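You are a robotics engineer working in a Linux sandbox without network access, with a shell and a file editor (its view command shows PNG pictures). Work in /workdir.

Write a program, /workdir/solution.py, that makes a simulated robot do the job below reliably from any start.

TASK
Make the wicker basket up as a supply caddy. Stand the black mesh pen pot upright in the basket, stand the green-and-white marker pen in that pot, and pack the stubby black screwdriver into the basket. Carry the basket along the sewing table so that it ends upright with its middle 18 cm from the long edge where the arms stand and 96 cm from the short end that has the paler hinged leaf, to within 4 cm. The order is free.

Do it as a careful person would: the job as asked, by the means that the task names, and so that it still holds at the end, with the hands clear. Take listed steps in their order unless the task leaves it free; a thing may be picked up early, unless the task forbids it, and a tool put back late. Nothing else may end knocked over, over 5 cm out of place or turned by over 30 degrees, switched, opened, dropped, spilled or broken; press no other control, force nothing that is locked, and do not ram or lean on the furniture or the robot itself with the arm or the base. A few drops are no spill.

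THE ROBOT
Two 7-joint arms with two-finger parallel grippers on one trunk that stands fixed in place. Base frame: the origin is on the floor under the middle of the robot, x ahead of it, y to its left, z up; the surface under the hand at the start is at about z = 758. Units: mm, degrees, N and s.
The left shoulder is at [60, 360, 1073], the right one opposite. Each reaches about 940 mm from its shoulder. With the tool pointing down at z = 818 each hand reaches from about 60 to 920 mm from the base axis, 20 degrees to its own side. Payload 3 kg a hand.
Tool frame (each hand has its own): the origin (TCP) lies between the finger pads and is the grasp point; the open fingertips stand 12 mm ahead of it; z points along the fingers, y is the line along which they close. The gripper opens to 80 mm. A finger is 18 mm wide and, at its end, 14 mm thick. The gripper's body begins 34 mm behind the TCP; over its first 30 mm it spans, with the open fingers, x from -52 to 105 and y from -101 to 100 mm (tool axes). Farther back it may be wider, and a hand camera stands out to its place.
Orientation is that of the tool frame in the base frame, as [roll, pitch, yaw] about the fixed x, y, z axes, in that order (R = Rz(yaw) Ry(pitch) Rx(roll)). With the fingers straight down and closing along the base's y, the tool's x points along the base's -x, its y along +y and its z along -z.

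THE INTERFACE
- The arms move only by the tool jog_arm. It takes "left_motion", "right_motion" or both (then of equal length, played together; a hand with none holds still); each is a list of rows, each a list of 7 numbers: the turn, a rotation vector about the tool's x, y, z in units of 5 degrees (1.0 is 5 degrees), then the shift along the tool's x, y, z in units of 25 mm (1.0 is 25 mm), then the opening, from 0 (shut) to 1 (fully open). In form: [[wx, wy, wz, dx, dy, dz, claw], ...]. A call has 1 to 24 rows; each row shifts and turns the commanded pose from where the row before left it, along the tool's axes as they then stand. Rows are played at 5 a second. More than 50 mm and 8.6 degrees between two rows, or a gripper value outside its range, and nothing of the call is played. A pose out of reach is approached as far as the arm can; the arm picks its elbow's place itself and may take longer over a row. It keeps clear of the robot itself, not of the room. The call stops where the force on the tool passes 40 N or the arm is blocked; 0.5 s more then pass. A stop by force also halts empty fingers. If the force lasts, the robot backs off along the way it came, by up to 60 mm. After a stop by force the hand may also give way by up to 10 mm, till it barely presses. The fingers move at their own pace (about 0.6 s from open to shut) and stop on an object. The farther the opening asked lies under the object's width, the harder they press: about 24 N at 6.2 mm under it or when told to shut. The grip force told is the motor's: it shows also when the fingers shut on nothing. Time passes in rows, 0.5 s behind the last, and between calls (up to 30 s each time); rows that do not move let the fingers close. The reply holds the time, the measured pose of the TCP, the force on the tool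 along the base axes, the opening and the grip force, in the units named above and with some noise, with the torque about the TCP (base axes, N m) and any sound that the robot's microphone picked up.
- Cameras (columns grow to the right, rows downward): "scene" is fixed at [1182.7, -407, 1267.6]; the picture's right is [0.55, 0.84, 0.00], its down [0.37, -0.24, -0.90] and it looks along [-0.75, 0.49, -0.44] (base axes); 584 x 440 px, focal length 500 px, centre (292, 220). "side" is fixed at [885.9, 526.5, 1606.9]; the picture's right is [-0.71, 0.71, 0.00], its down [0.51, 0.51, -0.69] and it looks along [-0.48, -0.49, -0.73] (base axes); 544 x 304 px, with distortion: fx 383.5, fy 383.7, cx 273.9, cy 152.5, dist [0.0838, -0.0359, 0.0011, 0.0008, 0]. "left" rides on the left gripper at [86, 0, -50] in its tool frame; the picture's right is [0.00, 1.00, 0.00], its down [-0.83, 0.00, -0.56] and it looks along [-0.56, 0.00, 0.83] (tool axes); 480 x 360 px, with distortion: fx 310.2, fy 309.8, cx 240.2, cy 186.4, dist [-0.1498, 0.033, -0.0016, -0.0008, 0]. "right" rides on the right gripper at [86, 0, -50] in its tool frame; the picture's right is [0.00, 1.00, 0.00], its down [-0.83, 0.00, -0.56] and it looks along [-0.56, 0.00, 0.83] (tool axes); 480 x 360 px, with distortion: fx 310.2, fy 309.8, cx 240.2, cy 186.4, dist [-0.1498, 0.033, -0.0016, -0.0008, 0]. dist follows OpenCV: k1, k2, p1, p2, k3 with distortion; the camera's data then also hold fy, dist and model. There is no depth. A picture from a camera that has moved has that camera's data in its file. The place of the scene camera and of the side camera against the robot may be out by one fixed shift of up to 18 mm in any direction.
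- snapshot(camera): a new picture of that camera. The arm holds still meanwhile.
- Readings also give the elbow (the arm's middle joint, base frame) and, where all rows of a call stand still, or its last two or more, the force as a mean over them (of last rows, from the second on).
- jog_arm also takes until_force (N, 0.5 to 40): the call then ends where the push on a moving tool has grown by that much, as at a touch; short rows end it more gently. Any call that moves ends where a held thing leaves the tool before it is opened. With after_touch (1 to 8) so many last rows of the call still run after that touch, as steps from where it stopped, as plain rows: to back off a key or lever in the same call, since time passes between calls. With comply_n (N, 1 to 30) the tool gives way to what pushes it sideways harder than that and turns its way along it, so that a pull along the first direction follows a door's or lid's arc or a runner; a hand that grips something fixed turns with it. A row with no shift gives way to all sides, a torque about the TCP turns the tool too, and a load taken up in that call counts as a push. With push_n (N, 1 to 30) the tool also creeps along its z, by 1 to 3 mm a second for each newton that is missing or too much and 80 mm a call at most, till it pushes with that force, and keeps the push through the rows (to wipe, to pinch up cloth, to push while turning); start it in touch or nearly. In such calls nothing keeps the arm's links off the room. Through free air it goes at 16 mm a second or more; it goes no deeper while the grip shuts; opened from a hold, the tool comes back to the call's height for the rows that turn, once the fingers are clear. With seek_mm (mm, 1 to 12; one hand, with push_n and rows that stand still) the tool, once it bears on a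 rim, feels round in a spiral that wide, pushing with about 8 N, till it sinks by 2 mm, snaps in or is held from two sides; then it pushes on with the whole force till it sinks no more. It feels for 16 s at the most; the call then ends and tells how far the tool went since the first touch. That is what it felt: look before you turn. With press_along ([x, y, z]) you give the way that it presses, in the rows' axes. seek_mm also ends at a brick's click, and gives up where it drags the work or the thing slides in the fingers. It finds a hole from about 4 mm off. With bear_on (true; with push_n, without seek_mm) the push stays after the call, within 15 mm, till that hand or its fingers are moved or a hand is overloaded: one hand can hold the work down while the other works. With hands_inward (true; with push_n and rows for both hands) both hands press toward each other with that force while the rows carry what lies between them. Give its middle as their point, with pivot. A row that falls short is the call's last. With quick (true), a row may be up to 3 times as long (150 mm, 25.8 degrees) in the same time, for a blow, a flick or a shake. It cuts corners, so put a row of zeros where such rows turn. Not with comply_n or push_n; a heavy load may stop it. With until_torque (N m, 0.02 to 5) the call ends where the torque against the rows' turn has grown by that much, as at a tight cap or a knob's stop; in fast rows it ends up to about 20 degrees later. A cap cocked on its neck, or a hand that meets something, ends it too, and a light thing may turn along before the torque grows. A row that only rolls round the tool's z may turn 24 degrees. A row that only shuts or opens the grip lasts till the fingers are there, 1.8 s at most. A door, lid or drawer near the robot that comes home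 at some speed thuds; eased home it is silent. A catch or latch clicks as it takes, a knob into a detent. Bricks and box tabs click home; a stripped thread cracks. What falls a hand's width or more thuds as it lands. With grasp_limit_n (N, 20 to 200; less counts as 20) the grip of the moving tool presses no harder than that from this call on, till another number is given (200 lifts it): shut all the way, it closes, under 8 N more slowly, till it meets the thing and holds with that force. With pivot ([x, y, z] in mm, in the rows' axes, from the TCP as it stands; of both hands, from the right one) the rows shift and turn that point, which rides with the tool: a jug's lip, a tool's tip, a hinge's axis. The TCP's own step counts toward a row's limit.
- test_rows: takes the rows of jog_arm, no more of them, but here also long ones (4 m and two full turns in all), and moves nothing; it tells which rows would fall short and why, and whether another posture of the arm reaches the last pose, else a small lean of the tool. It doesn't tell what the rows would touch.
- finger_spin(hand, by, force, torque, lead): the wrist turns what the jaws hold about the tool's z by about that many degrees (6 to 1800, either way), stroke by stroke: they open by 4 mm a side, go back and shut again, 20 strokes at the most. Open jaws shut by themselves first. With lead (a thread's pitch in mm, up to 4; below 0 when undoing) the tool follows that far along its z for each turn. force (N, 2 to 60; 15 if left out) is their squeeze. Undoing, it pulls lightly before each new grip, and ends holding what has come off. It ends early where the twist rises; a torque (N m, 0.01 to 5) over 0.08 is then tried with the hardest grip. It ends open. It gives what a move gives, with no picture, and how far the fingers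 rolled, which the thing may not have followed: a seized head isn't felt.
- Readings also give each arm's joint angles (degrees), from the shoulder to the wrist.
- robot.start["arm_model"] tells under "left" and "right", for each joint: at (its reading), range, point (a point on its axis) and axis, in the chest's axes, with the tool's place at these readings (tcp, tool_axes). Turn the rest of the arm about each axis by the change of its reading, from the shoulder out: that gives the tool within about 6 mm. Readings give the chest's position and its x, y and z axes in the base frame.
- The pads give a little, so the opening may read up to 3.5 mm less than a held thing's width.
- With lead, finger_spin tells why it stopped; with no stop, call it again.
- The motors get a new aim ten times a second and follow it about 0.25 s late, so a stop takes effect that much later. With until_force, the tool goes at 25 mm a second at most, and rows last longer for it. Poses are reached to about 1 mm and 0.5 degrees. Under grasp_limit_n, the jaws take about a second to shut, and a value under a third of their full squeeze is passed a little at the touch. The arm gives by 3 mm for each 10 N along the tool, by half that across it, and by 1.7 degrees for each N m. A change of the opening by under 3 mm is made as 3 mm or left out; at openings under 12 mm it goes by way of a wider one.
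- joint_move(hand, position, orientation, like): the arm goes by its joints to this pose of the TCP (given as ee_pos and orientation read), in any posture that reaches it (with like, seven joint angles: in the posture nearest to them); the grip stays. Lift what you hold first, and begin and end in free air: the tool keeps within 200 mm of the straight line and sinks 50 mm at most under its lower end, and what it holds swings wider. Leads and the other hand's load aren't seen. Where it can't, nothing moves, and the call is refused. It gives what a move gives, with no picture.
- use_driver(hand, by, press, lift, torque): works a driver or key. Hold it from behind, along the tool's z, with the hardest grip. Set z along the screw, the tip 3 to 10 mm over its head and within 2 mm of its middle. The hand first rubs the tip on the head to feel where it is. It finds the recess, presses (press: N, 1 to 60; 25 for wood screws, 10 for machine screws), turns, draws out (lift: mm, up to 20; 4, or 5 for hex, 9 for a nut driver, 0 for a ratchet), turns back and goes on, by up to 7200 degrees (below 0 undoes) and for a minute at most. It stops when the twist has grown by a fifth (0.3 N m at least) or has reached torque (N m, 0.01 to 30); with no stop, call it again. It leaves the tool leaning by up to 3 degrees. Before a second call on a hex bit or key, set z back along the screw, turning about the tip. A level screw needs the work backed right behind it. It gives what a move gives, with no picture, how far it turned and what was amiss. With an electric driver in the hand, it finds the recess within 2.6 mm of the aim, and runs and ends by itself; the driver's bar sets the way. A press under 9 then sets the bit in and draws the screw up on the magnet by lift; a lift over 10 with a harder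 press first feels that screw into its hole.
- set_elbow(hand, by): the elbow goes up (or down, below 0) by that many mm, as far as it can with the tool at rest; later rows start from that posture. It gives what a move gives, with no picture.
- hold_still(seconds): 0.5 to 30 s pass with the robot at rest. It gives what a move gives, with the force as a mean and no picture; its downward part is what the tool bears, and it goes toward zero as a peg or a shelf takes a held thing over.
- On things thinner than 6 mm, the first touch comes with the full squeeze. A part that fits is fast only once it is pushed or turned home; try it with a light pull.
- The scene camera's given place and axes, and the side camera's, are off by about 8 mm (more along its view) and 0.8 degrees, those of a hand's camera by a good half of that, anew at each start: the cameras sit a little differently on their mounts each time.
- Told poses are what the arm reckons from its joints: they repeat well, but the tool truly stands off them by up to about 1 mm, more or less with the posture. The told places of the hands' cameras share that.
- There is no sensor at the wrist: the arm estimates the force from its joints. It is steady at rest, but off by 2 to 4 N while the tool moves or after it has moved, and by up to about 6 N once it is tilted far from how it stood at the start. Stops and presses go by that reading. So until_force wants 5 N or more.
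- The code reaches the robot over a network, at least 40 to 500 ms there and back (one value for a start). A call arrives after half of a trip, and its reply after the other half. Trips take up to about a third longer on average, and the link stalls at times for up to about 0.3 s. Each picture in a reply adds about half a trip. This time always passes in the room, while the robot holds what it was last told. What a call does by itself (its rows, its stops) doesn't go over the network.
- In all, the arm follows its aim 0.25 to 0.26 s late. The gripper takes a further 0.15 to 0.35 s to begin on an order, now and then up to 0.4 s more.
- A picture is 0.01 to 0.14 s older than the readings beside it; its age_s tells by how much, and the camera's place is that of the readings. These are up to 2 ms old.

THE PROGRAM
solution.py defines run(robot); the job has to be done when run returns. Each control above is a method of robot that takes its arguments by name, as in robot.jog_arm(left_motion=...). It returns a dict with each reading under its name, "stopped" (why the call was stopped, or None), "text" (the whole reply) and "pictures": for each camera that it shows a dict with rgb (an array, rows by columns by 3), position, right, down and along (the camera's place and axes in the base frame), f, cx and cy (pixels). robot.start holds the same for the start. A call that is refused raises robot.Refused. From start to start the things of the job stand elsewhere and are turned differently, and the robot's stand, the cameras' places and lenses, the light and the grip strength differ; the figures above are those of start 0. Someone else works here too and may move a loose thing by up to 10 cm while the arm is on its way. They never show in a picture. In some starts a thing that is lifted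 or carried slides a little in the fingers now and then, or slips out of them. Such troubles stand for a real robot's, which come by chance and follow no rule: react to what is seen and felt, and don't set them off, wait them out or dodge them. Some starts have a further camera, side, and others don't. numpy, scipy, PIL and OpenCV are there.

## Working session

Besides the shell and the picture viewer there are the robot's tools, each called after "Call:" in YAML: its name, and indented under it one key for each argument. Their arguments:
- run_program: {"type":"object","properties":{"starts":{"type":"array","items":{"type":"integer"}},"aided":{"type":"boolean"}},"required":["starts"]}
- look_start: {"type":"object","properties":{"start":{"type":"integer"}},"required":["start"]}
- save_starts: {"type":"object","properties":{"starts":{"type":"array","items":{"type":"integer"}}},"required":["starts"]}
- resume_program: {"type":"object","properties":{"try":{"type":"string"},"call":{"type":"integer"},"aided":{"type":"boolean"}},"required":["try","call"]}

Start 0 reads:
time: 0.0
left_ee_pos: [509.0, 310.1, 1080.0]
left_orientation: [180.0, -0.1, -180.0]
left_contact_force: [0.0, 0.0, 0.0]
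left_moment: [0.0, 0.0, 0.0]
left_opening: 80.1
left_grasp_force: 0.0
left_joint angles: [2.4, -16.8, 3.7, 135.5, 1.3, 61.3, 5.3]
left_elbow: [46.9, 354.8, 1399.0]
right_ee_pos: [483.8, -170.9, 1172.3]
right_orientation: [180.0, 0.0, 180.0]
right_contact_force: [0.0, 0.0, 0.0]
right_moment: [0.0, 0.0, 0.0]
right_opening: 80.1
right_grasp_force: 0.1
right_joint angles: [13.8, -17.7, 9.0, 122.5, 2.8, 75.0, 21.7]
right_elbow: [38.9, -351.9, 1399.2]
chest position: [-0.1, 0.2, 1072.9]
chest axes: [[1.0, -0.0002, 0.0], [0.0002, 1.0, 0.0], [0.0, 0.0, 1.0]]
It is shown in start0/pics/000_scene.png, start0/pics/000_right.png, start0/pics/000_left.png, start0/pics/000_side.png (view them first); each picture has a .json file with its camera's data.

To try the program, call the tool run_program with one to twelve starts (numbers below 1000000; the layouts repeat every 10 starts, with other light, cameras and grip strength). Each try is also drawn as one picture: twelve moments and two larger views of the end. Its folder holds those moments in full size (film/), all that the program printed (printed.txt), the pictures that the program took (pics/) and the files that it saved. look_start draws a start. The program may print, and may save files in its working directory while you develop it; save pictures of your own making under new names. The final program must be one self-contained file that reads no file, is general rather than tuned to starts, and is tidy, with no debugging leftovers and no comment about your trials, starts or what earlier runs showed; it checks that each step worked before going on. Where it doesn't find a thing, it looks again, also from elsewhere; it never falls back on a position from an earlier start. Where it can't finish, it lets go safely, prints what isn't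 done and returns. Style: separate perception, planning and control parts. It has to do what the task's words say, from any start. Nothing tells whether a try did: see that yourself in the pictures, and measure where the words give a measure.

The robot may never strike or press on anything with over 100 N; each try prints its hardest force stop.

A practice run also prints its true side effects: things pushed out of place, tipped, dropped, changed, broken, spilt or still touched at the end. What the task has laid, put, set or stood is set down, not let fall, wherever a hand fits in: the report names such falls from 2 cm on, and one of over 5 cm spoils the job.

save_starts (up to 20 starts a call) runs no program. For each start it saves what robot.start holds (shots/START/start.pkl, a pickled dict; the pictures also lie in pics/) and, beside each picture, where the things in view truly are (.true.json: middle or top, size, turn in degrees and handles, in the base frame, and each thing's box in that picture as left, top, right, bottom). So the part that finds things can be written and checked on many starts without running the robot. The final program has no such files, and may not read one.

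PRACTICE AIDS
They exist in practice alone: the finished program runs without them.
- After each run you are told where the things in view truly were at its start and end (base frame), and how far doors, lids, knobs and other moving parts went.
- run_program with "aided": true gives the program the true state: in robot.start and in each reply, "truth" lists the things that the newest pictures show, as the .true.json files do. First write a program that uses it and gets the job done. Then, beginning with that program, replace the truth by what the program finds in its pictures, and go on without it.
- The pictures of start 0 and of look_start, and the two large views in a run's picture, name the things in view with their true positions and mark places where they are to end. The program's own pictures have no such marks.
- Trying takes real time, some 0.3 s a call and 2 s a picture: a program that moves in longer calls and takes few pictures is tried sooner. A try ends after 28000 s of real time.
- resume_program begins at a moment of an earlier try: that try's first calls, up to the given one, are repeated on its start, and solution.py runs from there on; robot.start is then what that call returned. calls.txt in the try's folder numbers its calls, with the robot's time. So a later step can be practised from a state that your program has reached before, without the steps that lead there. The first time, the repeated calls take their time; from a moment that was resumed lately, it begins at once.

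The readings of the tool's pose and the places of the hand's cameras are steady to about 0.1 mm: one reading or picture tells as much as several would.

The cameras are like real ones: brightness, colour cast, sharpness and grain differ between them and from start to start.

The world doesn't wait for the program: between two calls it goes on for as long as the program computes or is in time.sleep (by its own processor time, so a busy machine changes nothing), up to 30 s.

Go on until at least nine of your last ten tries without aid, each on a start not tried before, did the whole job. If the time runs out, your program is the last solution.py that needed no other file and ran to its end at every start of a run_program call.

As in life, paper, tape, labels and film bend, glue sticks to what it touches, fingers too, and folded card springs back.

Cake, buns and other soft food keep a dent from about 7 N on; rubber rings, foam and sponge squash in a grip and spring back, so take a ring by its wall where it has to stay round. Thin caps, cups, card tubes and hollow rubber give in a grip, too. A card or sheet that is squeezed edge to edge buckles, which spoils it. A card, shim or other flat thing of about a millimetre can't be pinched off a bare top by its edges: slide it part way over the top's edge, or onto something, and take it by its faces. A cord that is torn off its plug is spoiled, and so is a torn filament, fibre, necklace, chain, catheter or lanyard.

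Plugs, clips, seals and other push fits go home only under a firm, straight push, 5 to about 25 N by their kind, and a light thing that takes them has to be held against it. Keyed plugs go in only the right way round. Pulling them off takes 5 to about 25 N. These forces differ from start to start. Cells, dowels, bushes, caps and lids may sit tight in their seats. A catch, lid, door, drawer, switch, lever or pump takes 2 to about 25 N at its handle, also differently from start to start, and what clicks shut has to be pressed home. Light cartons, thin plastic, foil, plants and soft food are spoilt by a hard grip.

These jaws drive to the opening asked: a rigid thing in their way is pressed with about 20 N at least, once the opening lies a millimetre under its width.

```bash
cd /workdir; ls -laR . | head -50; for f in start0/pics/*.json; do echo $f; cat $f; echo; done; nproc; free -g; python3 -c "import cv2, scipy, numpy; print(cv2.__version__, scipy.__version__, numpy.__version__)"; pip list 2>/dev/null
```

```text
.:
total 16
drwxr-xr-x  4 agent agent 4096 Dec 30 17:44 .
drwxr-xr-x 22 root  root  4096 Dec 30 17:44 ..
drwxr-xr-x  2 agent agent 4096 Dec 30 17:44 pics
drwxr-xr-x  3 agent agent 4096 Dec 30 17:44 start0

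./pics:
total 8
drwxr-xr-x 2 agent agent 4096 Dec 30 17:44 .
drwxr-xr-x 4 agent agent 4096 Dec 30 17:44 ..

./start0:
total 12
drwxr-xr-x 3 agent agent 4096 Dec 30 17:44 .
drwxr-xr-x 4 agent agent 4096 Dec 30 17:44 ..
drwxr-xr-x 2 agent agent 4096 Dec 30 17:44 pics

./start0/pics:
total 1204
drwxr-xr-x 2 agent agent   4096 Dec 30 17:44 .
drwxr-xr-x 3 agent agent   4096 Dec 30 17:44 ..
-rw-r--r-- 1 agent agent    271 Jan  1  1970 000_left.json
-rw-r--r-- 1 agent agent 292814 Jan  1  1970 000_left.png
-rw-r--r-- 1 agent agent    268 Jan  1  1970 000_right.json
-rw-r--r-- 1 agent agent 267607 Jan  1  1970 000_right.png
-rw-r--r-- 1 agent agent    196 Jan  1  1970 000_scene.json
-rw-r--r-- 1 agent agent 370879 Jan  1  1970 000_scene.png
-rw-r--r-- 1 agent agent    273 Jan  1  1970 000_side.json
-rw-r--r-- 1 agent agent 266911 Jan  1  1970 000_side.png
start0/pics/000_left.json
{"position": [423.2, 311.0, 1130.7], "right": [-0.0009, 1.0, -0.001], "down": [0.828, 0.0013, 0.5608], "along": [0.5608, -0.0003, -0.828], "f": 310.2, "cx": 240.2, "cy": 186.4, "fy": 309.8, "dist": [-0.1498, 0.033, -0.0016, -0.0008, 0], "model": "radial", "age_s": 0.042}
start0/pics/000_right.json
{"position": [396.9, -170.7, 1222.5], "right": [0.0, 1.0, -0.0002], "down": [0.8274, 0.0, 0.5617], "along": [0.5617, -0.0002, -0.8274], "f": 310.2, "cx": 240.2, "cy": 186.4, "fy": 309.8, "dist": [-0.1498, 0.033, -0.0016, -0.0008, 0], "model": "radial", "age_s": 0.033}
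start0/pics/000_scene.json
{"position": [1182.7, -407.0, 1267.6], "right": [0.547, 0.8371, 0.0], "down": [0.3696, -0.2415, -0.8973], "along": [-0.7511, 0.4908, -0.4415], "f": 499.9, "cx": 292.0, "cy": 220.0, "age_s": 0.014}
start0/pics/000_side.json
{"position": [885.9, 526.5, 1606.9], "right": [-0.7089, 0.7053, 0.0], "down": [0.5122, 0.5149, -0.6874], "along": [-0.4848, -0.4873, -0.7263], "f": 383.5, "cx": 273.9, "cy": 152.5, "fy": 383.7, "dist": [0.0838, -0.0359, 0.0011, 0.0008, 0], "model": "radial", "age_s": 0.02}
2
               total        used        free      shared  buff/cache   available
Mem:               3           0           3           0           0           3
Swap:              0           0           0
4.12.0 1.16.1 2.3.5
```

View /workdir/start0/pics/000_scene.png

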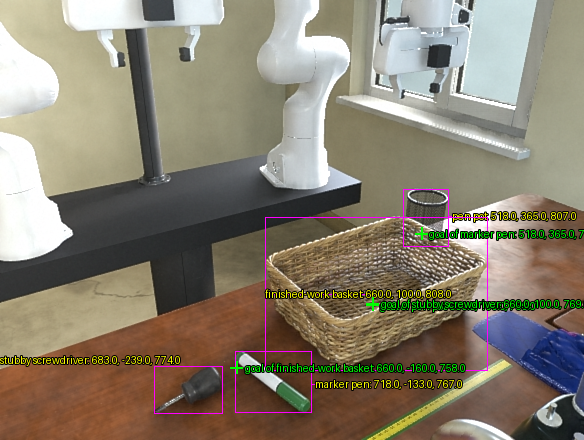

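View /workdir/start0/pics/000_right.png

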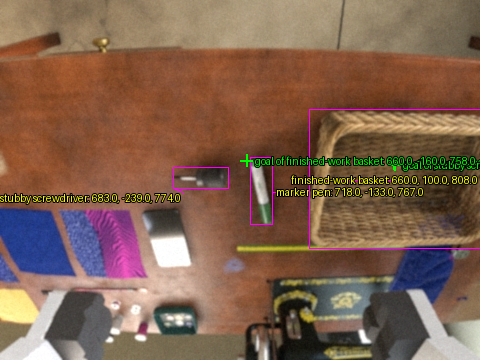

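View /workdir/start0/pics/000_left.png

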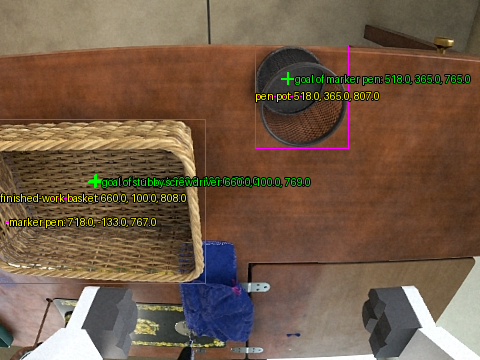

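View /workdir/start0/pics/000_side.png

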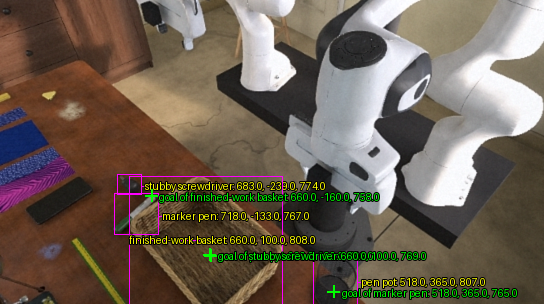

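Call:
save_starts:
  starts: [0,1,2,3,4,5,6,7,8,9,10,11,12,13,14,15,16,17,18,19]

```text
shots/0: start.pkl, pics/000_scene.true.json, pics/000_right.true.json, pics/000_left.true.json, pics/000_side.true.json
shots/1: start.pkl, pics/000_scene.true.json, pics/000_right.true.json, pics/000_left.true.json, pics/000_side.true.json
shots/2: start.pkl, pics/000_scene.true.json, pics/000_right.true.json, pics/000_left.true.json, pics/000_side.true.json
shots/3: start.pkl, pics/000_scene.true.json, pics/000_right.true.json, pics/000_left.true.json, pics/000_side.true.json
shots/4: start.pkl, pics/000_scene.true.json, pics/000_right.true.json, pics/000_left.true.json, pics/000_side.true.json
shots/5: start.pkl, pics/000_scene.true.json, pics/000_right.true.json, pics/000_left.true.json, pics/000_side.true.json
shots/6: start.pkl, pics/000_scene.true.json, pics/000_right.true.json, pics/000_left.true.json, pics/000_side.true.json
shots/7: start.pkl, pics/000_scene.true.json, pics/000_right.true.json, pics/000_left.true.json, pics/000_side.true.json
shots/8: start.pkl, pics/000_scene.true.json, pics/000_right.true.json, pics/000_left.true.json, pics/000_side.true.json
shots/9: start.pkl, pics/000_scene.true.json, pics/000_right.true.json, pics/000_left.true.json, pics/000_side.true.json
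shots/10: start.pkl, pics/000_scene.true.json, pics/000_right.true.json, pics/000_left.true.json, pics/000_side.true.json
shots/11: start.pkl, pics/000_scene.true.json, pics/000_right.true.json, pics/000_left.true.json, pics/000_side.true.json
shots/12: start.pkl, pics/000_scene.true.json, pics/000_right.true.json, pics/000_left.true.json, pics/000_side.true.json
shots/13: start.pkl, pics/000_scene.true.json, pics/000_right.true.json, pics/000_left.true.json, pics/000_side.true.json
shots/14: start.pkl, pics/000_scene.true.json, pics/000_right.true.json, pics/000_left.true.json, pics/000_side.true.json
shots/15: start.pkl, pics/000_scene.true.json, pics/000_right.true.json, pics/000_left.true.json, pics/000_side.true.json
shots/16: start.pkl, pics/000_scene.true.json, pics/000_right.true.json, pics/000_left.true.json, pics/000_side.true.json
shots/17: start.pkl, pics/000_scene.true.json, pics/000_right.true.json, pics/000_left.true.json, pics/000_side.true.json
shots/18: start.pkl, pics/000_scene.true.json, pics/000_right.true.json, pics/000_left.true.json, pics/000_side.true.json
shots/19: start.pkl, pics/000_scene.true.json, pics/000_right.true.json, pics/000_left.true.json, pics/000_side.true.json
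```

```bash
cd /workdir; ls -R shots/0; for f in shots/0/pics/*.true.json; do echo $f; cat $f; echo; done; python3 -c "
import pickle
d=pickle.load(open('shots/0/start.pkl','rb'))
for k,v in d.items():
    if k=='pictures':
        for c,p in v.items(): print(c,{a:(b if a!='rgb' else b.shape) for a,b in p.items()})
    else: print(k, repr(v))
"
```

```text
shots/0:
pics
start.pkl

shots/0/pics:
000_left.json
000_left.png
000_left.true.json
000_right.json
000_right.png
000_right.true.json
000_scene.json
000_scene.png
000_scene.true.json
000_side.json
000_side.png
000_side.true.json
shots/0/pics/000_left.true.json
{"time_s": 0.0, "things": [{"name": "pen pot", "centre": [518.0, 365.0, 807.0], "size": [80.0, 80.0, 98.0], "yaw": 29.0, "tilt": 0, "foot_top_z": [758.0, 856.0], "box": [255, 45, 348, 148]}, {"name": "basket", "top": [660.0, 100.0, 766.0], "size": [262.0, 162.0], "yaw": -90.0}, {"name": "marker pen", "centre": [718.0, -133.0, 767.0], "size": [135.0, 20.0, 18.0], "yaw": 12.0, "tilt": 0, "foot_top_z": [758.0, 776.0], "box": [-20, 205, 5, 241]}, {"name": "stubby screwdriver", "centre": [683.0, -239.0, 774.0], "size": [95.0, 36.0, 33.0], "yaw": -87.0, "tilt": 0, "foot_top_z": [758.0, 791.0], "handles": [[681.0, -213.0, 774.0]]}, {"name": "finished-work basket", "centre": [660.0, 100.0, 808.0], "size": [320.0, 220.0, 100.0], "yaw": -90.0, "tilt": 0, "foot_top_z": [758.0, 858.0], "box": [-19, 119, 205, 283]}, {"name": "table front", "top": [660.0, -60.0, 758.0], "size": [1660.0, 340.0], "yaw": -90.0}]}
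shots/0/pics/000_right.true.json
{"time_s": 0.0, "things": [{"name": "pen pot", "centre": [518.0, 365.0, 807.0], "size": [80.0, 80.0, 98.0], "yaw": 29.0, "tilt": 0, "foot_top_z": [758.0, 856.0]}, {"name": "basket", "top": [660.0, 100.0, 766.0], "size": [262.0, 162.0], "yaw": -90.0}, {"name": "marker pen", "centre": [718.0, -133.0, 767.0], "size": [135.0, 20.0, 18.0], "yaw": 12.0, "tilt": 0, "foot_top_z": [758.0, 776.0], "box": [250, 157, 272, 224]}, {"name": "stubby screwdriver", "centre": [683.0, -239.0, 774.0], "size": [95.0, 36.0, 33.0], "yaw": -87.0, "tilt": 0, "foot_top_z": [758.0, 791.0], "handles": [[681.0, -213.0, 774.0]], "box": [173, 167, 228, 188]}, {"name": "finished-work basket", "centre": [660.0, 100.0, 808.0], "size": [320.0, 220.0, 100.0], "yaw": -90.0, "tilt": 0, "foot_top_z": [758.0, 858.0], "box": [309, 109, 498, 248]}, {"name": "table front", "top": [660.0, -60.0, 758.0], "size": [1660.0, 340.0], "yaw": -90.0}]}
shots/0/pics/000_scene.true.json
{"time_s": 0.0, "things": [{"name": "pen pot", "centre": [518.0, 365.0, 807.0], "size": [80.0, 80.0, 98.0], "yaw": 29.0, "tilt": 0, "foot_top_z": [758.0, 856.0], "box": [403, 189, 448, 246]}, {"name": "basket", "top": [660.0, 100.0, 766.0], "size": [262.0, 162.0], "yaw": -90.0}, {"name": "marker pen", "centre": [718.0, -133.0, 767.0], "size": [135.0, 20.0, 18.0], "yaw": 12.0, "tilt": 0, "foot_top_z": [758.0, 776.0], "box": [235, 351, 311, 412]}, {"name": "stubby screwdriver", "centre": [683.0, -239.0, 774.0], "size": [95.0, 36.0, 33.0], "yaw": -87.0, "tilt": 0, "foot_top_z": [758.0, 791.0], "handles": [[681.0, -213.0, 774.0]], "box": [154, 366, 222, 413]}, {"name": "finished-work basket", "centre": [660.0, 100.0, 808.0], "size": [320.0, 220.0, 100.0], "yaw": -90.0, "tilt": 0, "foot_top_z": [758.0, 858.0], "box":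 [265, 217, 487, 370]}, {"name": "table front", "top": [660.0, -60.0, 758.0], "size": [1660.0, 340.0], "yaw": -90.0}]}
shots/0/pics/000_side.true.json
{"time_s": 0.0, "things": [{"name": "pen pot", "centre": [518.0, 365.0, 807.0], "size": [80.0, 80.0, 98.0], "yaw": 29.0, "tilt": 0, "foot_top_z": [758.0, 856.0], "box": [313, 255, 357, 306]}, {"name": "basket", "top": [660.0, 100.0, 766.0], "size": [262.0, 162.0], "yaw": -90.0}, {"name": "marker pen", "centre": [718.0, -133.0, 767.0], "size": [135.0, 20.0, 18.0], "yaw": 12.0, "tilt": 0, "foot_top_z": [758.0, 776.0], "box": [114, 193, 158, 234]}, {"name": "stubby screwdriver", "centre": [683.0, -239.0, 774.0], "size": [95.0, 36.0, 33.0], "yaw": -87.0, "tilt": 0, "foot_top_z": [758.0, 791.0], "handles": [[681.0, -213.0, 774.0]], "box": [117, 174, 141, 194]}, {"name": "finished-work basket", "centre": [660.0, 100.0, 808.0], "size": [320.0, 220.0, 100.0], "yaw": -90.0, "tilt": 0, "foot_top_z": [758.0, 858.0], "box": [129, 176, 282, 307]}, {"name": "table front", "top": [660.0, -60.0, 758.0], "size": [1660.0, 340.0], "yaw": -90.0}]}
stopped None
text 'time: 0.0\nleft_ee_pos: [509.0, 310.1, 1080.0]\nleft_orientation: [180.0, -0.1, -180.0]\nleft_contact_force: [0.0, 0.0, 0.0]\nleft_moment: [0.0, 0.0, 0.0]\nleft_opening: 80.1\nleft_grasp_force: 0.0\nleft_joint angles: [2.4, -16.8, 3.7, 135.5, 1.3, 61.3, 5.3]\nleft_elbow: [46.9, 354.8, 1399.0]\nright_ee_pos: [483.8, -170.9, 1172.3]\nright_orientation: [180.0, 0.0, 180.0]\nright_contact_force: [0.0, 0.0, 0.0]\nright_moment: [0.0, 0.0, 0.0]\nright_opening: 80.1\nright_grasp_force: 0.1\nright_joint angles: [13.8, -17.7, 9.0, 122.5, 2.8, 75.0, 21.7]\nright_elbow: [38.9, -351.9, 1399.2]\nchest position: [-0.1, 0.2, 1072.9]\nchest axes: [[1.0, -0.0002, 0.0], [0.0002, 1.0, 0.0], [0.0, 0.0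, 1.0]]'
time 0.0
left_ee_pos [509.0, 310.1, 1080.0]
left_orientation [180.0, -0.1, -180.0]
left_contact_force [0.0, 0.0, 0.0]
left_moment [0.0, 0.0, 0.0]
left_opening 80.1
left_grasp_force 0.0
left_joint angles [2.4, -16.8, 3.7, 135.5, 1.3, 61.3, 5.3]
left_elbow [46.9, 354.8, 1399.0]
right_ee_pos [483.8, -170.9, 1172.3]
right_orientation [180.0, 0.0, 180.0]
right_contact_force [0.0, 0.0, 0.0]
right_moment [0.0, 0.0, 0.0]
right_opening 80.1
right_grasp_force 0.1
right_joint angles [13.8, -17.7, 9.0, 122.5, 2.8, 75.0, 21.7]
right_elbow [38.9, -351.9, 1399.2]
chest position [-0.1, 0.2, 1072.9]
chest axes [[1.0, -0.0002, 0.0], [0.0002, 1.0, 0.0], [0.0, 0.0, 1.0]]
scene {'position': array([1182.7, -407. , 1267.6]), 'right': array([0.547 , 0.8371, 0.    ]), 'down': array([ 0.3696, -0.2415, -0.8973]), 'along': array([-0.7511,  0.4908, -0.4415]), 'f': 499.9, 'cx': 292.0, 'cy': 220.0, 'age_s': 0.014, 'rgb': (440, 584, 3)}
right {'position': array([ 396.9, -170.7, 1222.5]), 'right': array([ 0.e+00,  1.e+00, -2.e-04]), 'down': array([0.8274, 0.    , 0.5617]), 'along': array([ 5.617e-01, -2.000e-04, -8.274e-01]), 'f': 310.2, 'cx': 240.2, 'cy': 186.4, 'fy': 309.8, 'dist': array([-0.1498,  0.033 , -0.0016, -0.0008,  0.    ]), 'model': 'radial', 'age_s': 0.033, 'rgb': (360, 480, 3)}
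left {'position': array([ 423.2,  311. , 1130.7]), 'right': array([-9.e-04,  1.e+00, -1.e-03]), 'down': array([0.828 , 0.0013, 0.5608]), 'along': array([ 5.608e-01, -3.000e-04, -8.280e-01]), 'f': 310.2, 'cx': 240.2, 'cy': 186.4, 'fy': 309.8, 'dist': array([-0.1498,  0.033 , -0.0016, -0.0008,  0.    ]), 'model': 'radial', 'age_s': 0.042, 'rgb': (360, 480, 3)}
side {'position': array([ 885.9,  526.5, 1606.9]), 'right': array([-0.7089,  0.7053,  0.    ]), 'down': array([ 0.5122,  0.5149, -0.6874]), 'along': array([-0.4848, -0.4873, -0.7263]), 'f': 383.5, 'cx': 273.9, 'cy': 152.5, 'fy': 383.7, 'dist': array([ 0.0838, -0.0359,  0.0011,  0.0008,  0.    ]), 'model': 'radial', 'age_s': 0.02, 'rgb': (304, 544, 3)}
arm_model {'left': {'at': [2.36, -16.82, 3.72, 135.52, 1.28, 61.33, 5.34], 'range': [[-164.0, 164.0], [-99.0, 99.0], [-164.0, 164.0], [6.0, 174.0], [-164.0, 164.0], [-33.0, 179.0], [-209.0, 119.0]], 'point': [[60.0, 360.0, 0.0], [60.0, 360.0, 0.0], [-31.4, 363.8, 302.5], [47.1, 355.2, 326.3], [421.7, 318.5, 214.1], [421.7, 318.5, 214.1], [509.3, 310.3, 107.0]], 'axis': [[0.0, 0.0, -1.0], [0.0412, 0.9992, 0.0], [0.2892, -0.0119, -0.9572], [0.1031, 0.9945, 0.0188], [-0.8731, 0.0814, 0.4806], [0.0924, 0.9957, -0.0008], [0.001, 0.0007, 1.0]], 'slides': [False, False, False, False, False, False, False], 'tcp': [509.2, 310.2, 7.0], 'tool_axes': [[-1.0, -0.0007, 0.001], [-0.0007, 1.0, -0.0007], [-0.001, -0.0007, -1.0]]}, 'right': {'at': [13.84, -17.67, 8.96, 122.47, 2.81, 75.0, 21.67], 'range': [[-164.0, 164.0], [-99.0, 99.0], [-164.0, 164.0], [6.0, 174.0], [-164.0, 164.0], [-33.0, 179.0], [-209.0, 119.0]], 'point': [[60.0, -360.0, 0.0], [60.0, -360.0, 0.0], [-33.1, -383.0, 301.1], [39.2, -351.9, 325.8], [402.2, -203.4, 306.2], [402.2, -203.4, 306.2], [484.1, -170.9, 199.2]],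 'axis': [[0.0, 0.0, 1.0], [-0.2393, 0.971, 0.0], [-0.2947, -0.0726, 0.9528], [-0.3804, 0.9236, -0.0473], [0.8978, 0.3566, -0.2585], [-0.3691, 0.9294, 0.0001], [0.0002, 0.0002, -1.0]], 'slides': [False, False, False, False, False, False, False], 'tcp': [484.1, -170.8, 99.2], 'tool_axes': [[-1.0, 0.0002, -0.0002], [0.0002, 1.0, 0.0002], [0.0002, 0.0002, -1.0]]}}
```

```bash
cd /workdir; mkdir -p dev; cat > dev/summ.py <<'E'
import pickle, json, glob, sys, numpy as np
for s in map(int, sys.argv[1:]):
    d=pickle.load(open(f'shots/{s}/start.pkl','rb'))
    T={}
    for f in glob.glob(f'shots/{s}/pics/*.true.json'):
        for t in json.load(open(f))['things']: T[t['name']]=t
    print('start',s, list(d['pictures']), d['left_ee_pos'], d['left_orientation'], d['right_ee_pos'], d['right_orientation'], d['chest position'])
    for n,t in T.items():
        print('   ',n,{k:v for k,v in t.items() if k not in('name','box')})
    for c,p in d['pictures'].items(): print('      ',c,p['rgb'].shape,p['position'],p['f'],p.get('dist'), p.get('model'))
E
python3 dev/summ.py 0 1 2 3 4 5 6 7 8 9 10 11 12
```

```text
start 0 ['scene', 'right', 'left', 'side'] [509.0, 310.1, 1080.0] [180.0, -0.1, -180.0] [483.8, -170.9, 1172.3] [180.0, 0.0, 180.0] [-0.1, 0.2, 1072.9]
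    pen pot {'centre': [518.0, 365.0, 807.0], 'size': [80.0, 80.0, 98.0], 'yaw': 29.0, 'tilt': 0, 'foot_top_z': [758.0, 856.0]}
    basket {'top': [660.0, 100.0, 766.0], 'size': [262.0, 162.0], 'yaw': -90.0}
    marker pen {'centre': [718.0, -133.0, 767.0], 'size': [135.0, 20.0, 18.0], 'yaw': 12.0, 'tilt': 0, 'foot_top_z': [758.0, 776.0]}
    stubby screwdriver {'centre': [683.0, -239.0, 774.0], 'size': [95.0, 36.0, 33.0], 'yaw': -87.0, 'tilt': 0, 'foot_top_z': [758.0, 791.0], 'handles': [[681.0, -213.0, 774.0]]}
    finished-work basket {'centre': [660.0, 100.0, 808.0], 'size': [320.0, 220.0, 100.0], 'yaw': -90.0, 'tilt': 0, 'foot_top_z': [758.0, 858.0]}
    table front {'top': [660.0, -60.0, 758.0], 'size': [1660.0, 340.0], 'yaw': -90.0}
       scene (440, 584, 3) [1182.7 -407.  1267.6] 499.9 None None
       right (360, 480, 3) [ 396.9 -170.7 1222.5] 310.2 [-0.1498  0.033  -0.0016 -0.0008  0.    ] radial
       left (360, 480, 3) [ 423.2  311.  1130.7] 310.2 [-0.1498  0.033  -0.0016 -0.0008  0.    ] radial
       side (304, 544, 3) [ 885.9  526.5 1606.9] 383.5 [ 0.0838 -0.0359  0.0011  0.0008  0.    ] radial
start 1 ['scene', 'right', 'left', 'side'] [515.4, 161.0, 1079.6] [-180.0, 0.0, 179.9] [510.6, -192.8, 1173.0] [180.0, 0.1, -179.9] [-0.2, 0.1, 1072.8]
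    pen pot {'centre': [546.0, 476.0, 807.0], 'size': [80.0, 80.0, 98.0], 'yaw': 116.0, 'tilt': 0, 'foot_top_z': [758.0, 856.0]}
    basket {'top': [639.0, 8.0, 766.0], 'size': [262.0, 162.0], 'yaw': -81.0}
    marker pen {'centre': [589.0, -487.0, 767.0], 'size': [135.0, 20.0, 18.0], 'yaw': -105.0, 'tilt': 0, 'foot_top_z': [758.0, 776.0]}
    stubby screwdriver {'centre': [834.0, -305.0, 774.0], 'size': [95.0, 36.0, 33.0], 'yaw': -66.0, 'tilt': 0, 'foot_top_z': [758.0, 791.0], 'handles': [[823.0, -282.0, 774.0]]}
    finished-work basket {'centre': [639.0, 8.0, 808.0], 'size': [320.0, 220.0, 100.0], 'yaw': -81.0, 'tilt': 0, 'foot_top_z': [758.0, 858.0]}
    table front {'top': [660.0, -160.0, 758.0], 'size': [1660.0, 340.0], 'yaw': -90.0}
       scene (440, 584, 3) [1278.   712.1 1147.3] 484.6 None None
       right (360, 480, 3) [ 423.9 -192.  1223.2] 310.2 [-0.1498  0.033  -0.0016 -0.0008  0.    ] radial
       left (360, 480, 3) [ 430.3  161.7 1130.5] 310.2 [-0.1498  0.033  -0.0016 -0.0008  0.    ] radial
       side (304, 544, 3) [1591.6  183.6 1881.2] 398.4 [ 0.0838 -0.0359  0.0011  0.0008  0.    ] radial
start 2 ['scene', 'right', 'left', 'side'] [593.2, 178.3, 1148.8] [-180.0, 0.0, -179.9] [567.9, -251.1, 1097.4] [-180.0, 0.0, -180.0] [-0.2, -0.0, 1073.1]
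    pen pot {'centre': [536.0, 446.0, 807.0], 'size': [80.0, 80.0, 98.0], 'yaw': 126.0, 'tilt': 0, 'foot_top_z': [758.0, 856.0]}
    basket {'top': [644.0, 21.0, 766.0], 'size': [262.0, 162.0], 'yaw': 3.0}
    marker pen {'centre': [535.0, -372.0, 767.0], 'size': [135.0, 20.0, 18.0], 'yaw': -114.0, 'tilt': 0, 'foot_top_z': [758.0, 776.0]}
    stubby screwdriver {'centre': [606.0, -485.0, 774.0], 'size': [95.0, 36.0, 33.0], 'yaw': -159.0, 'tilt': 0, 'foot_top_z': [758.0, 791.0], 'handles': [[630.0, -476.0, 774.0]]}
    finished-work basket {'centre': [644.0, 21.0, 808.0], 'size': [320.0, 220.0, 100.0], 'yaw': 3.0, 'tilt': 0, 'foot_top_z': [758.0, 858.0]}
    table front {'top': [610.0, -110.0, 758.0], 'size': [1660.0, 340.0], 'yaw': -90.0}
    mobile phone {'centre': [785.0, -365.0, 762.0], 'size': [73.0, 152.0, 9.0], 'yaw': -86.0, 'tilt': 0, 'foot_top_z': [758.0, 767.0]}
       scene (440, 584, 3) [ 699.5  929.6 1229.4] 560.7 None None
       right (360, 480, 3) [ 480.8 -250.8 1147.7] 310.2 [-0.1498  0.033  -0.0016 -0.0008  0.    ] radial
       left (360, 480, 3) [ 507.2  178.9 1199.5] 310.2 [-0.1498  0.033  -0.0016 -0.0008  0.    ] radial
       side (304, 544, 3) [1374.5 -125.3 1496.1] 398.0 [ 0.0838 -0.0359  0.0011  0.0008  0.    ] radial
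start 3 ['scene', 'right', 'left', 'side'] [526.4, 289.4, 1100.5] [-180.0, 0.0, 180.0] [580.1, -147.6, 1095.9] [-180.0, 0.0, 180.0] [0.2, 0.1, 1072.9]
    pen pot {'centre': [668.0, 373.0, 807.0], 'size': [80.0, 80.0, 98.0], 'yaw': 105.0, 'tilt': 0, 'foot_top_z': [758.0, 856.0]}
    basket {'top': [660.0, 116.0, 766.0], 'size': [262.0, 162.0], 'yaw': -91.0}
    marker pen {'centre': [839.0, -207.0, 767.0], 'size': [135.0, 20.0, 18.0], 'yaw': -159.0, 'tilt': 0, 'foot_top_z': [758.0, 776.0]}
    stubby screwdriver {'centre': [550.0, -163.0, 774.0], 'size': [95.0, 36.0, 33.0], 'yaw': -25.0, 'tilt': 0, 'foot_top_z': [758.0, 791.0], 'handles': [[526.0, -152.0, 774.0]]}
    finished-work basket {'centre': [660.0, 116.0, 808.0], 'size': [320.0, 220.0, 100.0], 'yaw': -91.0, 'tilt': 0, 'foot_top_z': [758.0, 858.0]}
    table front {'top': [660.0, -110.0, 758.0], 'size': [1660.0, 340.0], 'yaw': -90.0}
       scene (440, 584, 3) [ 280.6 -630.6 1316.5] 525.6 None None
       right (360, 480, 3) [ 493.7 -147.1 1146.2] 310.2 [-0.1498  0.033  -0.0016 -0.0008  0.    ] radial
       left (360, 480, 3) [ 441.1  289.7 1151.2] 310.2 [-0.1498  0.033  -0.0016 -0.0008  0.    ] radial
       side (304, 544, 3) [1142.8 -424.8 1504.6] 268.5 [ 0.0838 -0.0359  0.0011  0.0008  0.    ] radial
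start 4 ['scene', 'right', 'left', 'side'] [589.7, 284.0, 1100.9] [-180.0, 0.0, 180.0] [542.3, -248.3, 1141.7] [-179.9, 0.0, -180.0] [-0.0, 0.0, 1072.9]
    pen pot {'centre': [693.0, 449.0, 807.0], 'size': [80.0, 80.0, 98.0], 'yaw': -60.0, 'tilt': 0, 'foot_top_z': [758.0, 856.0]}
    basket {'top': [660.0, 50.0, 766.0], 'size': [262.0, 162.0], 'yaw': -90.0}
    marker pen {'centre': [658.0, -384.0, 767.0], 'size': [135.0, 20.0, 18.0], 'yaw': -142.0, 'tilt': 0, 'foot_top_z': [758.0, 776.0]}
    stubby screwdriver {'centre': [766.0, -176.0, 774.0], 'size': [95.0, 36.0, 33.0], 'yaw': 19.0, 'tilt': 0, 'foot_top_z': [758.0, 791.0], 'handles': [[741.0, -185.0, 774.0]]}
    finished-work basket {'centre': [660.0, 50.0, 808.0], 'size': [320.0, 220.0, 100.0], 'yaw': -90.0, 'tilt': 0, 'foot_top_z': [758.0, 858.0]}
    table front {'top': [660.0, -110.0, 758.0], 'size': [1660.0, 340.0], 'yaw': -90.0}
       scene (440, 584, 3) [1376.9  559.8 1149.3] 521.7 None None
       right (360, 480, 3) [ 456.  -249.  1192.2] 310.2 [-0.1498  0.033  -0.0016 -0.0008  0.    ] radial
       left (360, 480, 3) [ 503.   284.  1151.6] 310.2 [-0.1498  0.033  -0.0016 -0.0008  0.    ] radial
       side (304, 544, 3) [1306.2  142.4 1607.1] 398.4 [ 0.0838 -0.0359  0.0011  0.0008  0.    ] radial
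start 5 ['scene', 'right', 'left', 'side'] [548.1, 343.5, 1154.3] [179.9, -0.1, 179.9] [607.8, -119.4, 1162.9] [180.0, 0.0, 180.0] [-0.1, 0.0, 1073.1]
    pen pot {'centre': [579.0, 404.0, 807.0], 'size': [80.0, 80.0, 98.0], 'yaw': 75.0, 'tilt': 0, 'foot_top_z': [758.0, 856.0]}
    basket {'top': [647.0, 167.0, 766.0], 'size': [262.0, 162.0], 'yaw': 88.0}
    marker pen {'centre': [596.0, -359.0, 767.0], 'size': [135.0, 20.0, 18.0], 'yaw': -7.0, 'tilt': 0, 'foot_top_z': [758.0, 776.0]}
    stubby screwdriver {'centre': [829.0, -216.0, 774.0], 'size': [95.0, 36.0, 33.0], 'yaw': 103.0, 'tilt': 0, 'foot_top_z': [758.0, 791.0], 'handles': [[835.0, -241.0, 774.0]]}
    finished-work basket {'centre': [647.0, 167.0, 808.0], 'size': [320.0, 220.0, 100.0], 'yaw': 88.0, 'tilt': 0, 'foot_top_z': [758.0, 858.0]}
    table front {'top': [660.0, -110.0, 758.0], 'size': [1660.0, 340.0], 'yaw': -90.0}
       scene (440, 584, 3) [1184.6  649.9 1232.2] 507.0 None None
       right (360, 480, 3) [ 522.5 -119.8 1212.9] 310.2 [-0.1498  0.033  -0.0016 -0.0008  0.    ] radial
       left (360, 480, 3) [ 461.7  342.6 1205.3] 310.2 [-0.1498  0.033  -0.0016 -0.0008  0.    ] radial
       side (304, 544, 3) [1185.6   24.6 1639.6] 348.9 [ 0.0838 -0.0359  0.0011  0.0008  0.    ] radial
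start 6 ['scene', 'right', 'left', 'side'] [511.7, 295.8, 1177.2] [-180.0, 0.0, -180.0] [491.8, -171.1, 1142.4] [-179.9, 0.0, -180.0] [-0.1, 0.2, 1073.1]
    pen pot {'centre': [540.0, 419.0, 807.0], 'size': [80.0, 80.0, 98.0], 'yaw': -180.0, 'tilt': 0, 'foot_top_z': [758.0, 856.0]}
    basket {'top': [610.0, 100.0, 766.0], 'size': [262.0, 162.0], 'yaw': -90.0}
    marker pen {'centre': [509.0, -167.0, 767.0], 'size': [135.0, 20.0, 18.0], 'yaw': 36.0, 'tilt': 0, 'foot_top_z': [758.0, 776.0]}
    stubby screwdriver {'centre': [627.0, -431.0, 774.0], 'size': [95.0, 36.0, 33.0], 'yaw': 105.0, 'tilt': 0, 'foot_top_z': [758.0, 791.0], 'handles': [[634.0, -456.0, 774.0]]}
    finished-work basket {'centre': [610.0, 100.0, 808.0], 'size': [320.0, 220.0, 100.0], 'yaw': -90.0, 'tilt': 0, 'foot_top_z': [758.0, 858.0]}
    table front {'top': [610.0, -60.0, 758.0], 'size': [1660.0, 340.0], 'yaw': -90.0}
       scene (440, 584, 3) [ -19.9  696.1 1333.6] 604.4 None None
       right (360, 480, 3) [ 405.  -171.6 1192.7] 310.2 [-0.1498  0.033  -0.0016 -0.0008  0.    ] radial
       left (360, 480, 3) [ 428.   296.5 1223.7] 310.2 [-0.1498  0.033  -0.0016 -0.0008  0.    ] radial
       side (304, 544, 3) [1094.8 -365.  1633. ] 301.8 [ 0.0838 -0.0359  0.0011  0.0008  0.    ] radial
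start 7 ['scene', 'right', 'left', 'side'] [577.6, 366.8, 1128.1] [-180.0, 0.0, 180.0] [612.3, -178.4, 1105.2] [-180.0, 0.0, -180.0] [-0.1, -0.2, 1072.9]
    pen pot {'centre': [539.0, 602.0, 807.0], 'size': [80.0, 80.0, 98.0], 'yaw': -72.0, 'tilt': 0, 'foot_top_z': [758.0, 856.0]}
    basket {'top': [590.0, 130.0, 766.0], 'size': [262.0, 162.0], 'yaw': -98.0}
    marker pen {'centre': [625.0, -351.0, 767.0], 'size': [135.0, 20.0, 18.0], 'yaw': 145.0, 'tilt': 0, 'foot_top_z': [758.0, 776.0]}
    stubby screwdriver {'centre': [620.0, -179.0, 774.0], 'size': [95.0, 36.0, 33.0], 'yaw': -112.0, 'tilt': 0, 'foot_top_z': [758.0, 791.0], 'handles': [[630.0, -155.0, 774.0]]}
    finished-work basket {'centre': [590.0, 130.0, 808.0], 'size': [320.0, 220.0, 100.0], 'yaw': -98.0, 'tilt': 0, 'foot_top_z': [758.0, 858.0]}
    table front {'top': [610.0, -60.0, 758.0], 'size': [1660.0, 340.0], 'yaw': -90.0}
    mobile phone {'centre': [785.0, -315.0, 762.0], 'size': [73.0, 152.0, 9.0], 'yaw': -86.0, 'tilt': 0, 'foot_top_z': [758.0, 767.0]}
    hand crank {'centre': [1000.0, -198.0, 956.0], 'handles': [[1000.0, -215.0, 968.0]], 'moves': 'turns', 'axis': [0.0, 1.0, 0.0], 'pivot': [1000.0, -170.0, 903.0], 'now': -0.0, 'shut_open': [0.0, 360.0]}
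    winder spindle {'centre': [988.0, -58.0, 950.0], 'moves': 'turns', 'axis': [0.0, 0.0, 1.0], 'pivot': [988.0, -58.0, 946.0], 'now': 0.0, 'shut_open': [0.0, 360.0]}
    hand wheel {'centre': [1000.0, -119.0, 903.0], 'handles': [[1000.0, -126.0, 963.0]], 'moves': 'turns', 'axis': [0.0, -1.0, 0.0], 'pivot': [1000.0, -107.0, 903.0], 'now': -0.0, 'shut_open': [0.0, 360.0]}
    navy thread spool {'centre': [1000.0, -18.0, 968.0], 'size': [28.0, 28.0, 43.0], 'yaw': -90.0, 'tilt': 0, 'foot_top_z': [947.0, 990.0]}
       scene (440, 584, 3) [1318.8  666.3 1249.2] 473.6 None None
       right (360, 480, 3) [ 526.2 -179.1 1155.3] 310.2 [-0.1498  0.033  -0.0016 -0.0008  0.    ] radial
       left (360, 480, 3) [ 490.4  366.6 1178.9] 310.2 [-0.1498  0.033  -0.0016 -0.0008  0.    ] radial
       side (304, 544, 3) [1337.7 -565.2 1805.2] 368.0 [ 0.0838 -0.0359  0.0011  0.0008  0.    ] radial
start 8 ['scene', 'right', 'left', 'side'] [476.4, 220.9, 1130.1] [180.0, 0.0, 180.0] [489.8, -224.7, 1168.5] [-180.0, 0.0, 180.0] [0.0, -0.0, 1073.0]
    pen pot {'centre': [701.0, 333.0, 807.0], 'size': [80.0, 80.0, 98.0], 'yaw': -91.0, 'tilt': 0, 'foot_top_z': [758.0, 856.0]}
    basket {'top': [660.0, 0.0, 766.0], 'size': [262.0, 162.0], 'yaw': -90.0}
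    marker pen {'centre': [592.0, -372.0, 767.0], 'size': [135.0, 20.0, 18.0], 'yaw': 94.0, 'tilt': 0, 'foot_top_z': [758.0, 776.0]}
    stubby screwdriver {'centre': [765.0, -286.0, 774.0], 'size': [95.0, 36.0, 33.0], 'yaw': 140.0, 'tilt': 0, 'foot_top_z': [758.0, 791.0], 'handles': [[785.0, -303.0, 774.0]]}
    finished-work basket {'centre': [660.0, 0.0, 808.0], 'size': [320.0, 220.0, 100.0], 'yaw': -90.0, 'tilt': 0, 'foot_top_z': [758.0, 858.0]}
    table front {'top': [660.0, -160.0, 758.0], 'size': [1660.0, 340.0], 'yaw': -90.0}
       scene (440, 584, 3) [1106.6 -665.8 1326.8] 469.0 None None
       right (360, 480, 3) [ 404.3 -225.7 1218.8] 310.2 [-0.1498  0.033  -0.0016 -0.0008  0.    ] radial
       left (360, 480, 3) [ 389.4  221.  1180.9] 310.2 [-0.1498  0.033  -0.0016 -0.0008  0.    ] radial
       side (304, 544, 3) [1136.9 -125.5 1672. ] 333.3 [ 0.0838 -0.0359  0.0011  0.0008  0.    ] radial
start 9 ['scene', 'right', 'left', 'side'] [569.3, 157.2, 1168.3] [-180.0, 0.0, -180.0] [598.8, -287.3, 1116.6] [180.0, 0.0, 180.0] [0.0, 0.0, 1073.1]
    pen pot {'centre': [542.0, 422.0, 807.0], 'size': [80.0, 80.0, 98.0], 'yaw': 113.0, 'tilt': 0, 'foot_top_z': [758.0, 856.0]}
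    basket {'top': [623.0, 16.0, 766.0], 'size': [262.0, 162.0], 'yaw': 101.0}
    marker pen {'centre': [572.0, -299.0, 767.0], 'size': [135.0, 20.0, 18.0], 'yaw': -108.0, 'tilt': 0, 'foot_top_z': [758.0, 776.0]}
    stubby screwdriver {'centre': [663.0, -576.0, 774.0], 'size': [95.0, 36.0, 33.0], 'yaw': -152.0, 'tilt': 0, 'foot_top_z': [758.0, 791.0], 'handles': [[686.0, -564.0, 774.0]]}
    finished-work basket {'centre': [623.0, 16.0, 808.0], 'size': [320.0, 220.0, 100.0], 'yaw': 101.0, 'tilt': 0, 'foot_top_z': [758.0, 858.0]}
    table front {'top': [660.0, -160.0, 758.0], 'size': [1660.0, 340.0], 'yaw': -90.0}
    mobile phone {'centre': [835.0, -415.0, 762.0], 'size': [73.0, 152.0, 9.0], 'yaw': -86.0, 'tilt': 0, 'foot_top_z': [758.0, 767.0]}
       scene (440, 584, 3) [  66.3  812.8 1226.9] 604.4 None None
       right (360, 480, 3) [ 513.4 -287.6 1166.8] 310.2 [-0.1498  0.033  -0.0016 -0.0008  0.    ] radial
       left (360, 480, 3) [ 482.9  156.5 1219.1] 310.2 [-0.1498  0.033  -0.0016 -0.0008  0.    ] radial
       side (304, 544, 3) [1089.9 -737.4 1517.5] 253.8 [ 0.0838 -0.0359  0.0011  0.0008  0.    ] radial
start 10 ['scene', 'right', 'left', 'side'] [615.0, 279.2, 1114.4] [180.0, 0.0, -180.0] [502.7, -178.9, 1113.5] [-179.9, -0.1, 179.9] [0.0, 0.1, 1073.0]
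    pen pot {'centre': [518.0, 365.0, 807.0], 'size': [80.0, 80.0, 98.0], 'yaw': 29.0, 'tilt': 0, 'foot_top_z': [758.0, 856.0]}
    basket {'top': [660.0, 100.0, 766.0], 'size': [262.0, 162.0], 'yaw': -90.0}
    marker pen {'centre': [718.0, -133.0, 767.0], 'size': [135.0, 20.0, 18.0], 'yaw': 12.0, 'tilt': 0, 'foot_top_z': [758.0, 776.0]}
    stubby screwdriver {'centre': [683.0, -239.0, 774.0], 'size': [95.0, 36.0, 33.0], 'yaw': -87.0, 'tilt': 0, 'foot_top_z': [758.0, 791.0], 'handles': [[681.0, -213.0, 774.0]]}
    finished-work basket {'centre': [660.0, 100.0, 808.0], 'size': [320.0, 220.0, 100.0], 'yaw': -90.0, 'tilt': 0, 'foot_top_z': [758.0, 858.0]}
    table front {'top': [660.0, -60.0, 758.0], 'size': [1660.0, 340.0], 'yaw': -90.0}
       scene (440, 584, 3) [1121.7  633.7 1224.8] 570.4 None None
       right (360, 480, 3) [ 415.8 -178.8 1164.2] 310.2 [-0.1498  0.033  -0.0016 -0.0008  0.    ] radial
       left (360, 480, 3) [ 528.5  280.3 1165. ] 310.2 [-0.1498  0.033  -0.0016 -0.0008  0.    ] radial
       side (304, 544, 3) [ 787.9 -496.7 1571.3] 250.6 [ 0.0838 -0.0359  0.0011  0.0008  0.    ] radial
start 11 ['scene', 'right', 'left', 'side'] [467.3, 234.0, 1167.1] [180.0, 0.0, 180.0] [523.7, -165.6, 1156.3] [-179.9, 0.1, -179.9] [0.0, 0.2, 1073.0]
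    pen pot {'centre': [546.0, 476.0, 807.0], 'size': [80.0, 80.0, 98.0], 'yaw': 116.0, 'tilt': 0, 'foot_top_z': [758.0, 856.0]}
    basket {'top': [639.0, 8.0, 766.0], 'size': [262.0, 162.0], 'yaw': -81.0}
    marker pen {'centre': [589.0, -487.0, 767.0], 'size': [135.0, 20.0, 18.0], 'yaw': -105.0, 'tilt': 0, 'foot_top_z': [758.0, 776.0]}
    stubby screwdriver {'centre': [834.0, -305.0, 774.0], 'size': [95.0, 36.0, 33.0], 'yaw': -66.0, 'tilt': 0, 'foot_top_z': [758.0, 791.0], 'handles': [[823.0, -282.0, 774.0]]}
    finished-work basket {'centre': [639.0, 8.0, 808.0], 'size': [320.0, 220.0, 100.0], 'yaw': -81.0, 'tilt': 0, 'foot_top_z': [758.0, 858.0]}
    table front {'top': [660.0, -160.0, 758.0], 'size': [1660.0, 340.0], 'yaw': -90.0}
       scene (440, 584, 3) [ -12.7  733.  1333.1] 578.0 None None
       right (360, 480, 3) [ 436.9 -164.8 1206.6] 310.2 [-0.1498  0.033  -0.0016 -0.0008  0.    ] radial
       left (360, 480, 3) [ 382.3  234.2 1217.9] 310.2 [-0.1498  0.033  -0.0016 -0.0008  0.    ] radial
       side (304, 544, 3) [1425.8  175.6 1517.4] 398.4 [ 0.0838 -0.0359  0.0011  0.0008  0.    ] radial
start 12 ['scene', 'right', 'left', 'side'] [556.3, 257.9, 1154.0] [180.0, 0.0, -180.0] [480.3, -216.8, 1167.4] [-180.0, 0.0, 180.0] [0.0, -0.0, 1073.0]
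    pen pot {'centre': [536.0, 446.0, 807.0], 'size': [80.0, 80.0, 98.0], 'yaw': 126.0, 'tilt': 0, 'foot_top_z': [758.0, 856.0]}
    basket {'top': [644.0, 21.0, 766.0], 'size': [262.0, 162.0], 'yaw': 3.0}
    marker pen {'centre': [535.0, -372.0, 767.0], 'size': [135.0, 20.0, 18.0], 'yaw': -114.0, 'tilt': 0, 'foot_top_z': [758.0, 776.0]}
    stubby screwdriver {'centre': [606.0, -485.0, 774.0], 'size': [95.0, 36.0, 33.0], 'yaw': -159.0, 'tilt': 0, 'foot_top_z': [758.0, 791.0], 'handles': [[630.0, -476.0, 774.0]]}
    finished-work basket {'centre': [644.0, 21.0, 808.0], 'size': [320.0, 220.0, 100.0], 'yaw': 3.0, 'tilt': 0, 'foot_top_z': [758.0, 858.0]}
    table front {'top': [610.0, -110.0, 758.0], 'size': [1660.0, 340.0], 'yaw': -90.0}
       scene (440, 584, 3) [  51.5  817.9 1168.1] 575.9 None None
       right (360, 480, 3) [ 394.4 -217.9 1217.7] 310.2 [-0.1498  0.033  -0.0016 -0.0008  0.    ] radial
       left (360, 480, 3) [ 468.8  257.3 1204.8] 310.2 [-0.1498  0.033  -0.0016 -0.0008  0.    ] radial
       side (304, 544, 3) [ 774.4  706.1 1613.6] 316.5 [ 0.0838 -0.0359  0.0011  0.0008  0.    ] radial
```

```bash
cd /workdir; cat > dev/mont.py <<'E'
import pickle, sys, numpy as np, cv2
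def sheet(imgs, cols, w, h):
    rows=(len(imgs)+cols-1)//cols
    out=np.zeros((rows*h,cols*w,3),np.uint8)
    for i,(lab,im) in enumerate(imgs):
        s=min(w/im.shape[1],h/im.shape[0])
        r=cv2.resize(im,None,fx=s,fy=s,interpolation=cv2.INTER_AREA if s<1 else cv2.INTER_CUBIC)
        r=r[:h,:w].copy()
        cv2.putText(r,lab,(4,16),0,0.55,(255,255,0),2)
        out[(i//cols)*h:(i//cols)*h+r.shape[0],(i%cols)*w:(i%cols)*w+r.shape[1]]=r
    return out
if __name__=='__main__':
    name=sys.argv[1]; imgs=[]
    for s in sys.argv[2:]:
        d=pickle.load(open(f'shots/{s}/start.pkl','rb'))
        for c in ['scene','right','left','side']:
            imgs.append((f'{s} {c}', d['pictures'][c]['rgb'] if c in d['pictures'] else np.zeros((360,480,3),np.uint8)))
    cv2.imwrite(name, sheet(imgs,4,480,360)[...,::-1])
E
python3 dev/mont.py dev/m0.png 0 1 2 3; python3 dev/mont.py dev/m1.png 4 5 6 7;  python3 dev/mont.py dev/m2.png 8 9 10 11
```

```text
(no output)
```

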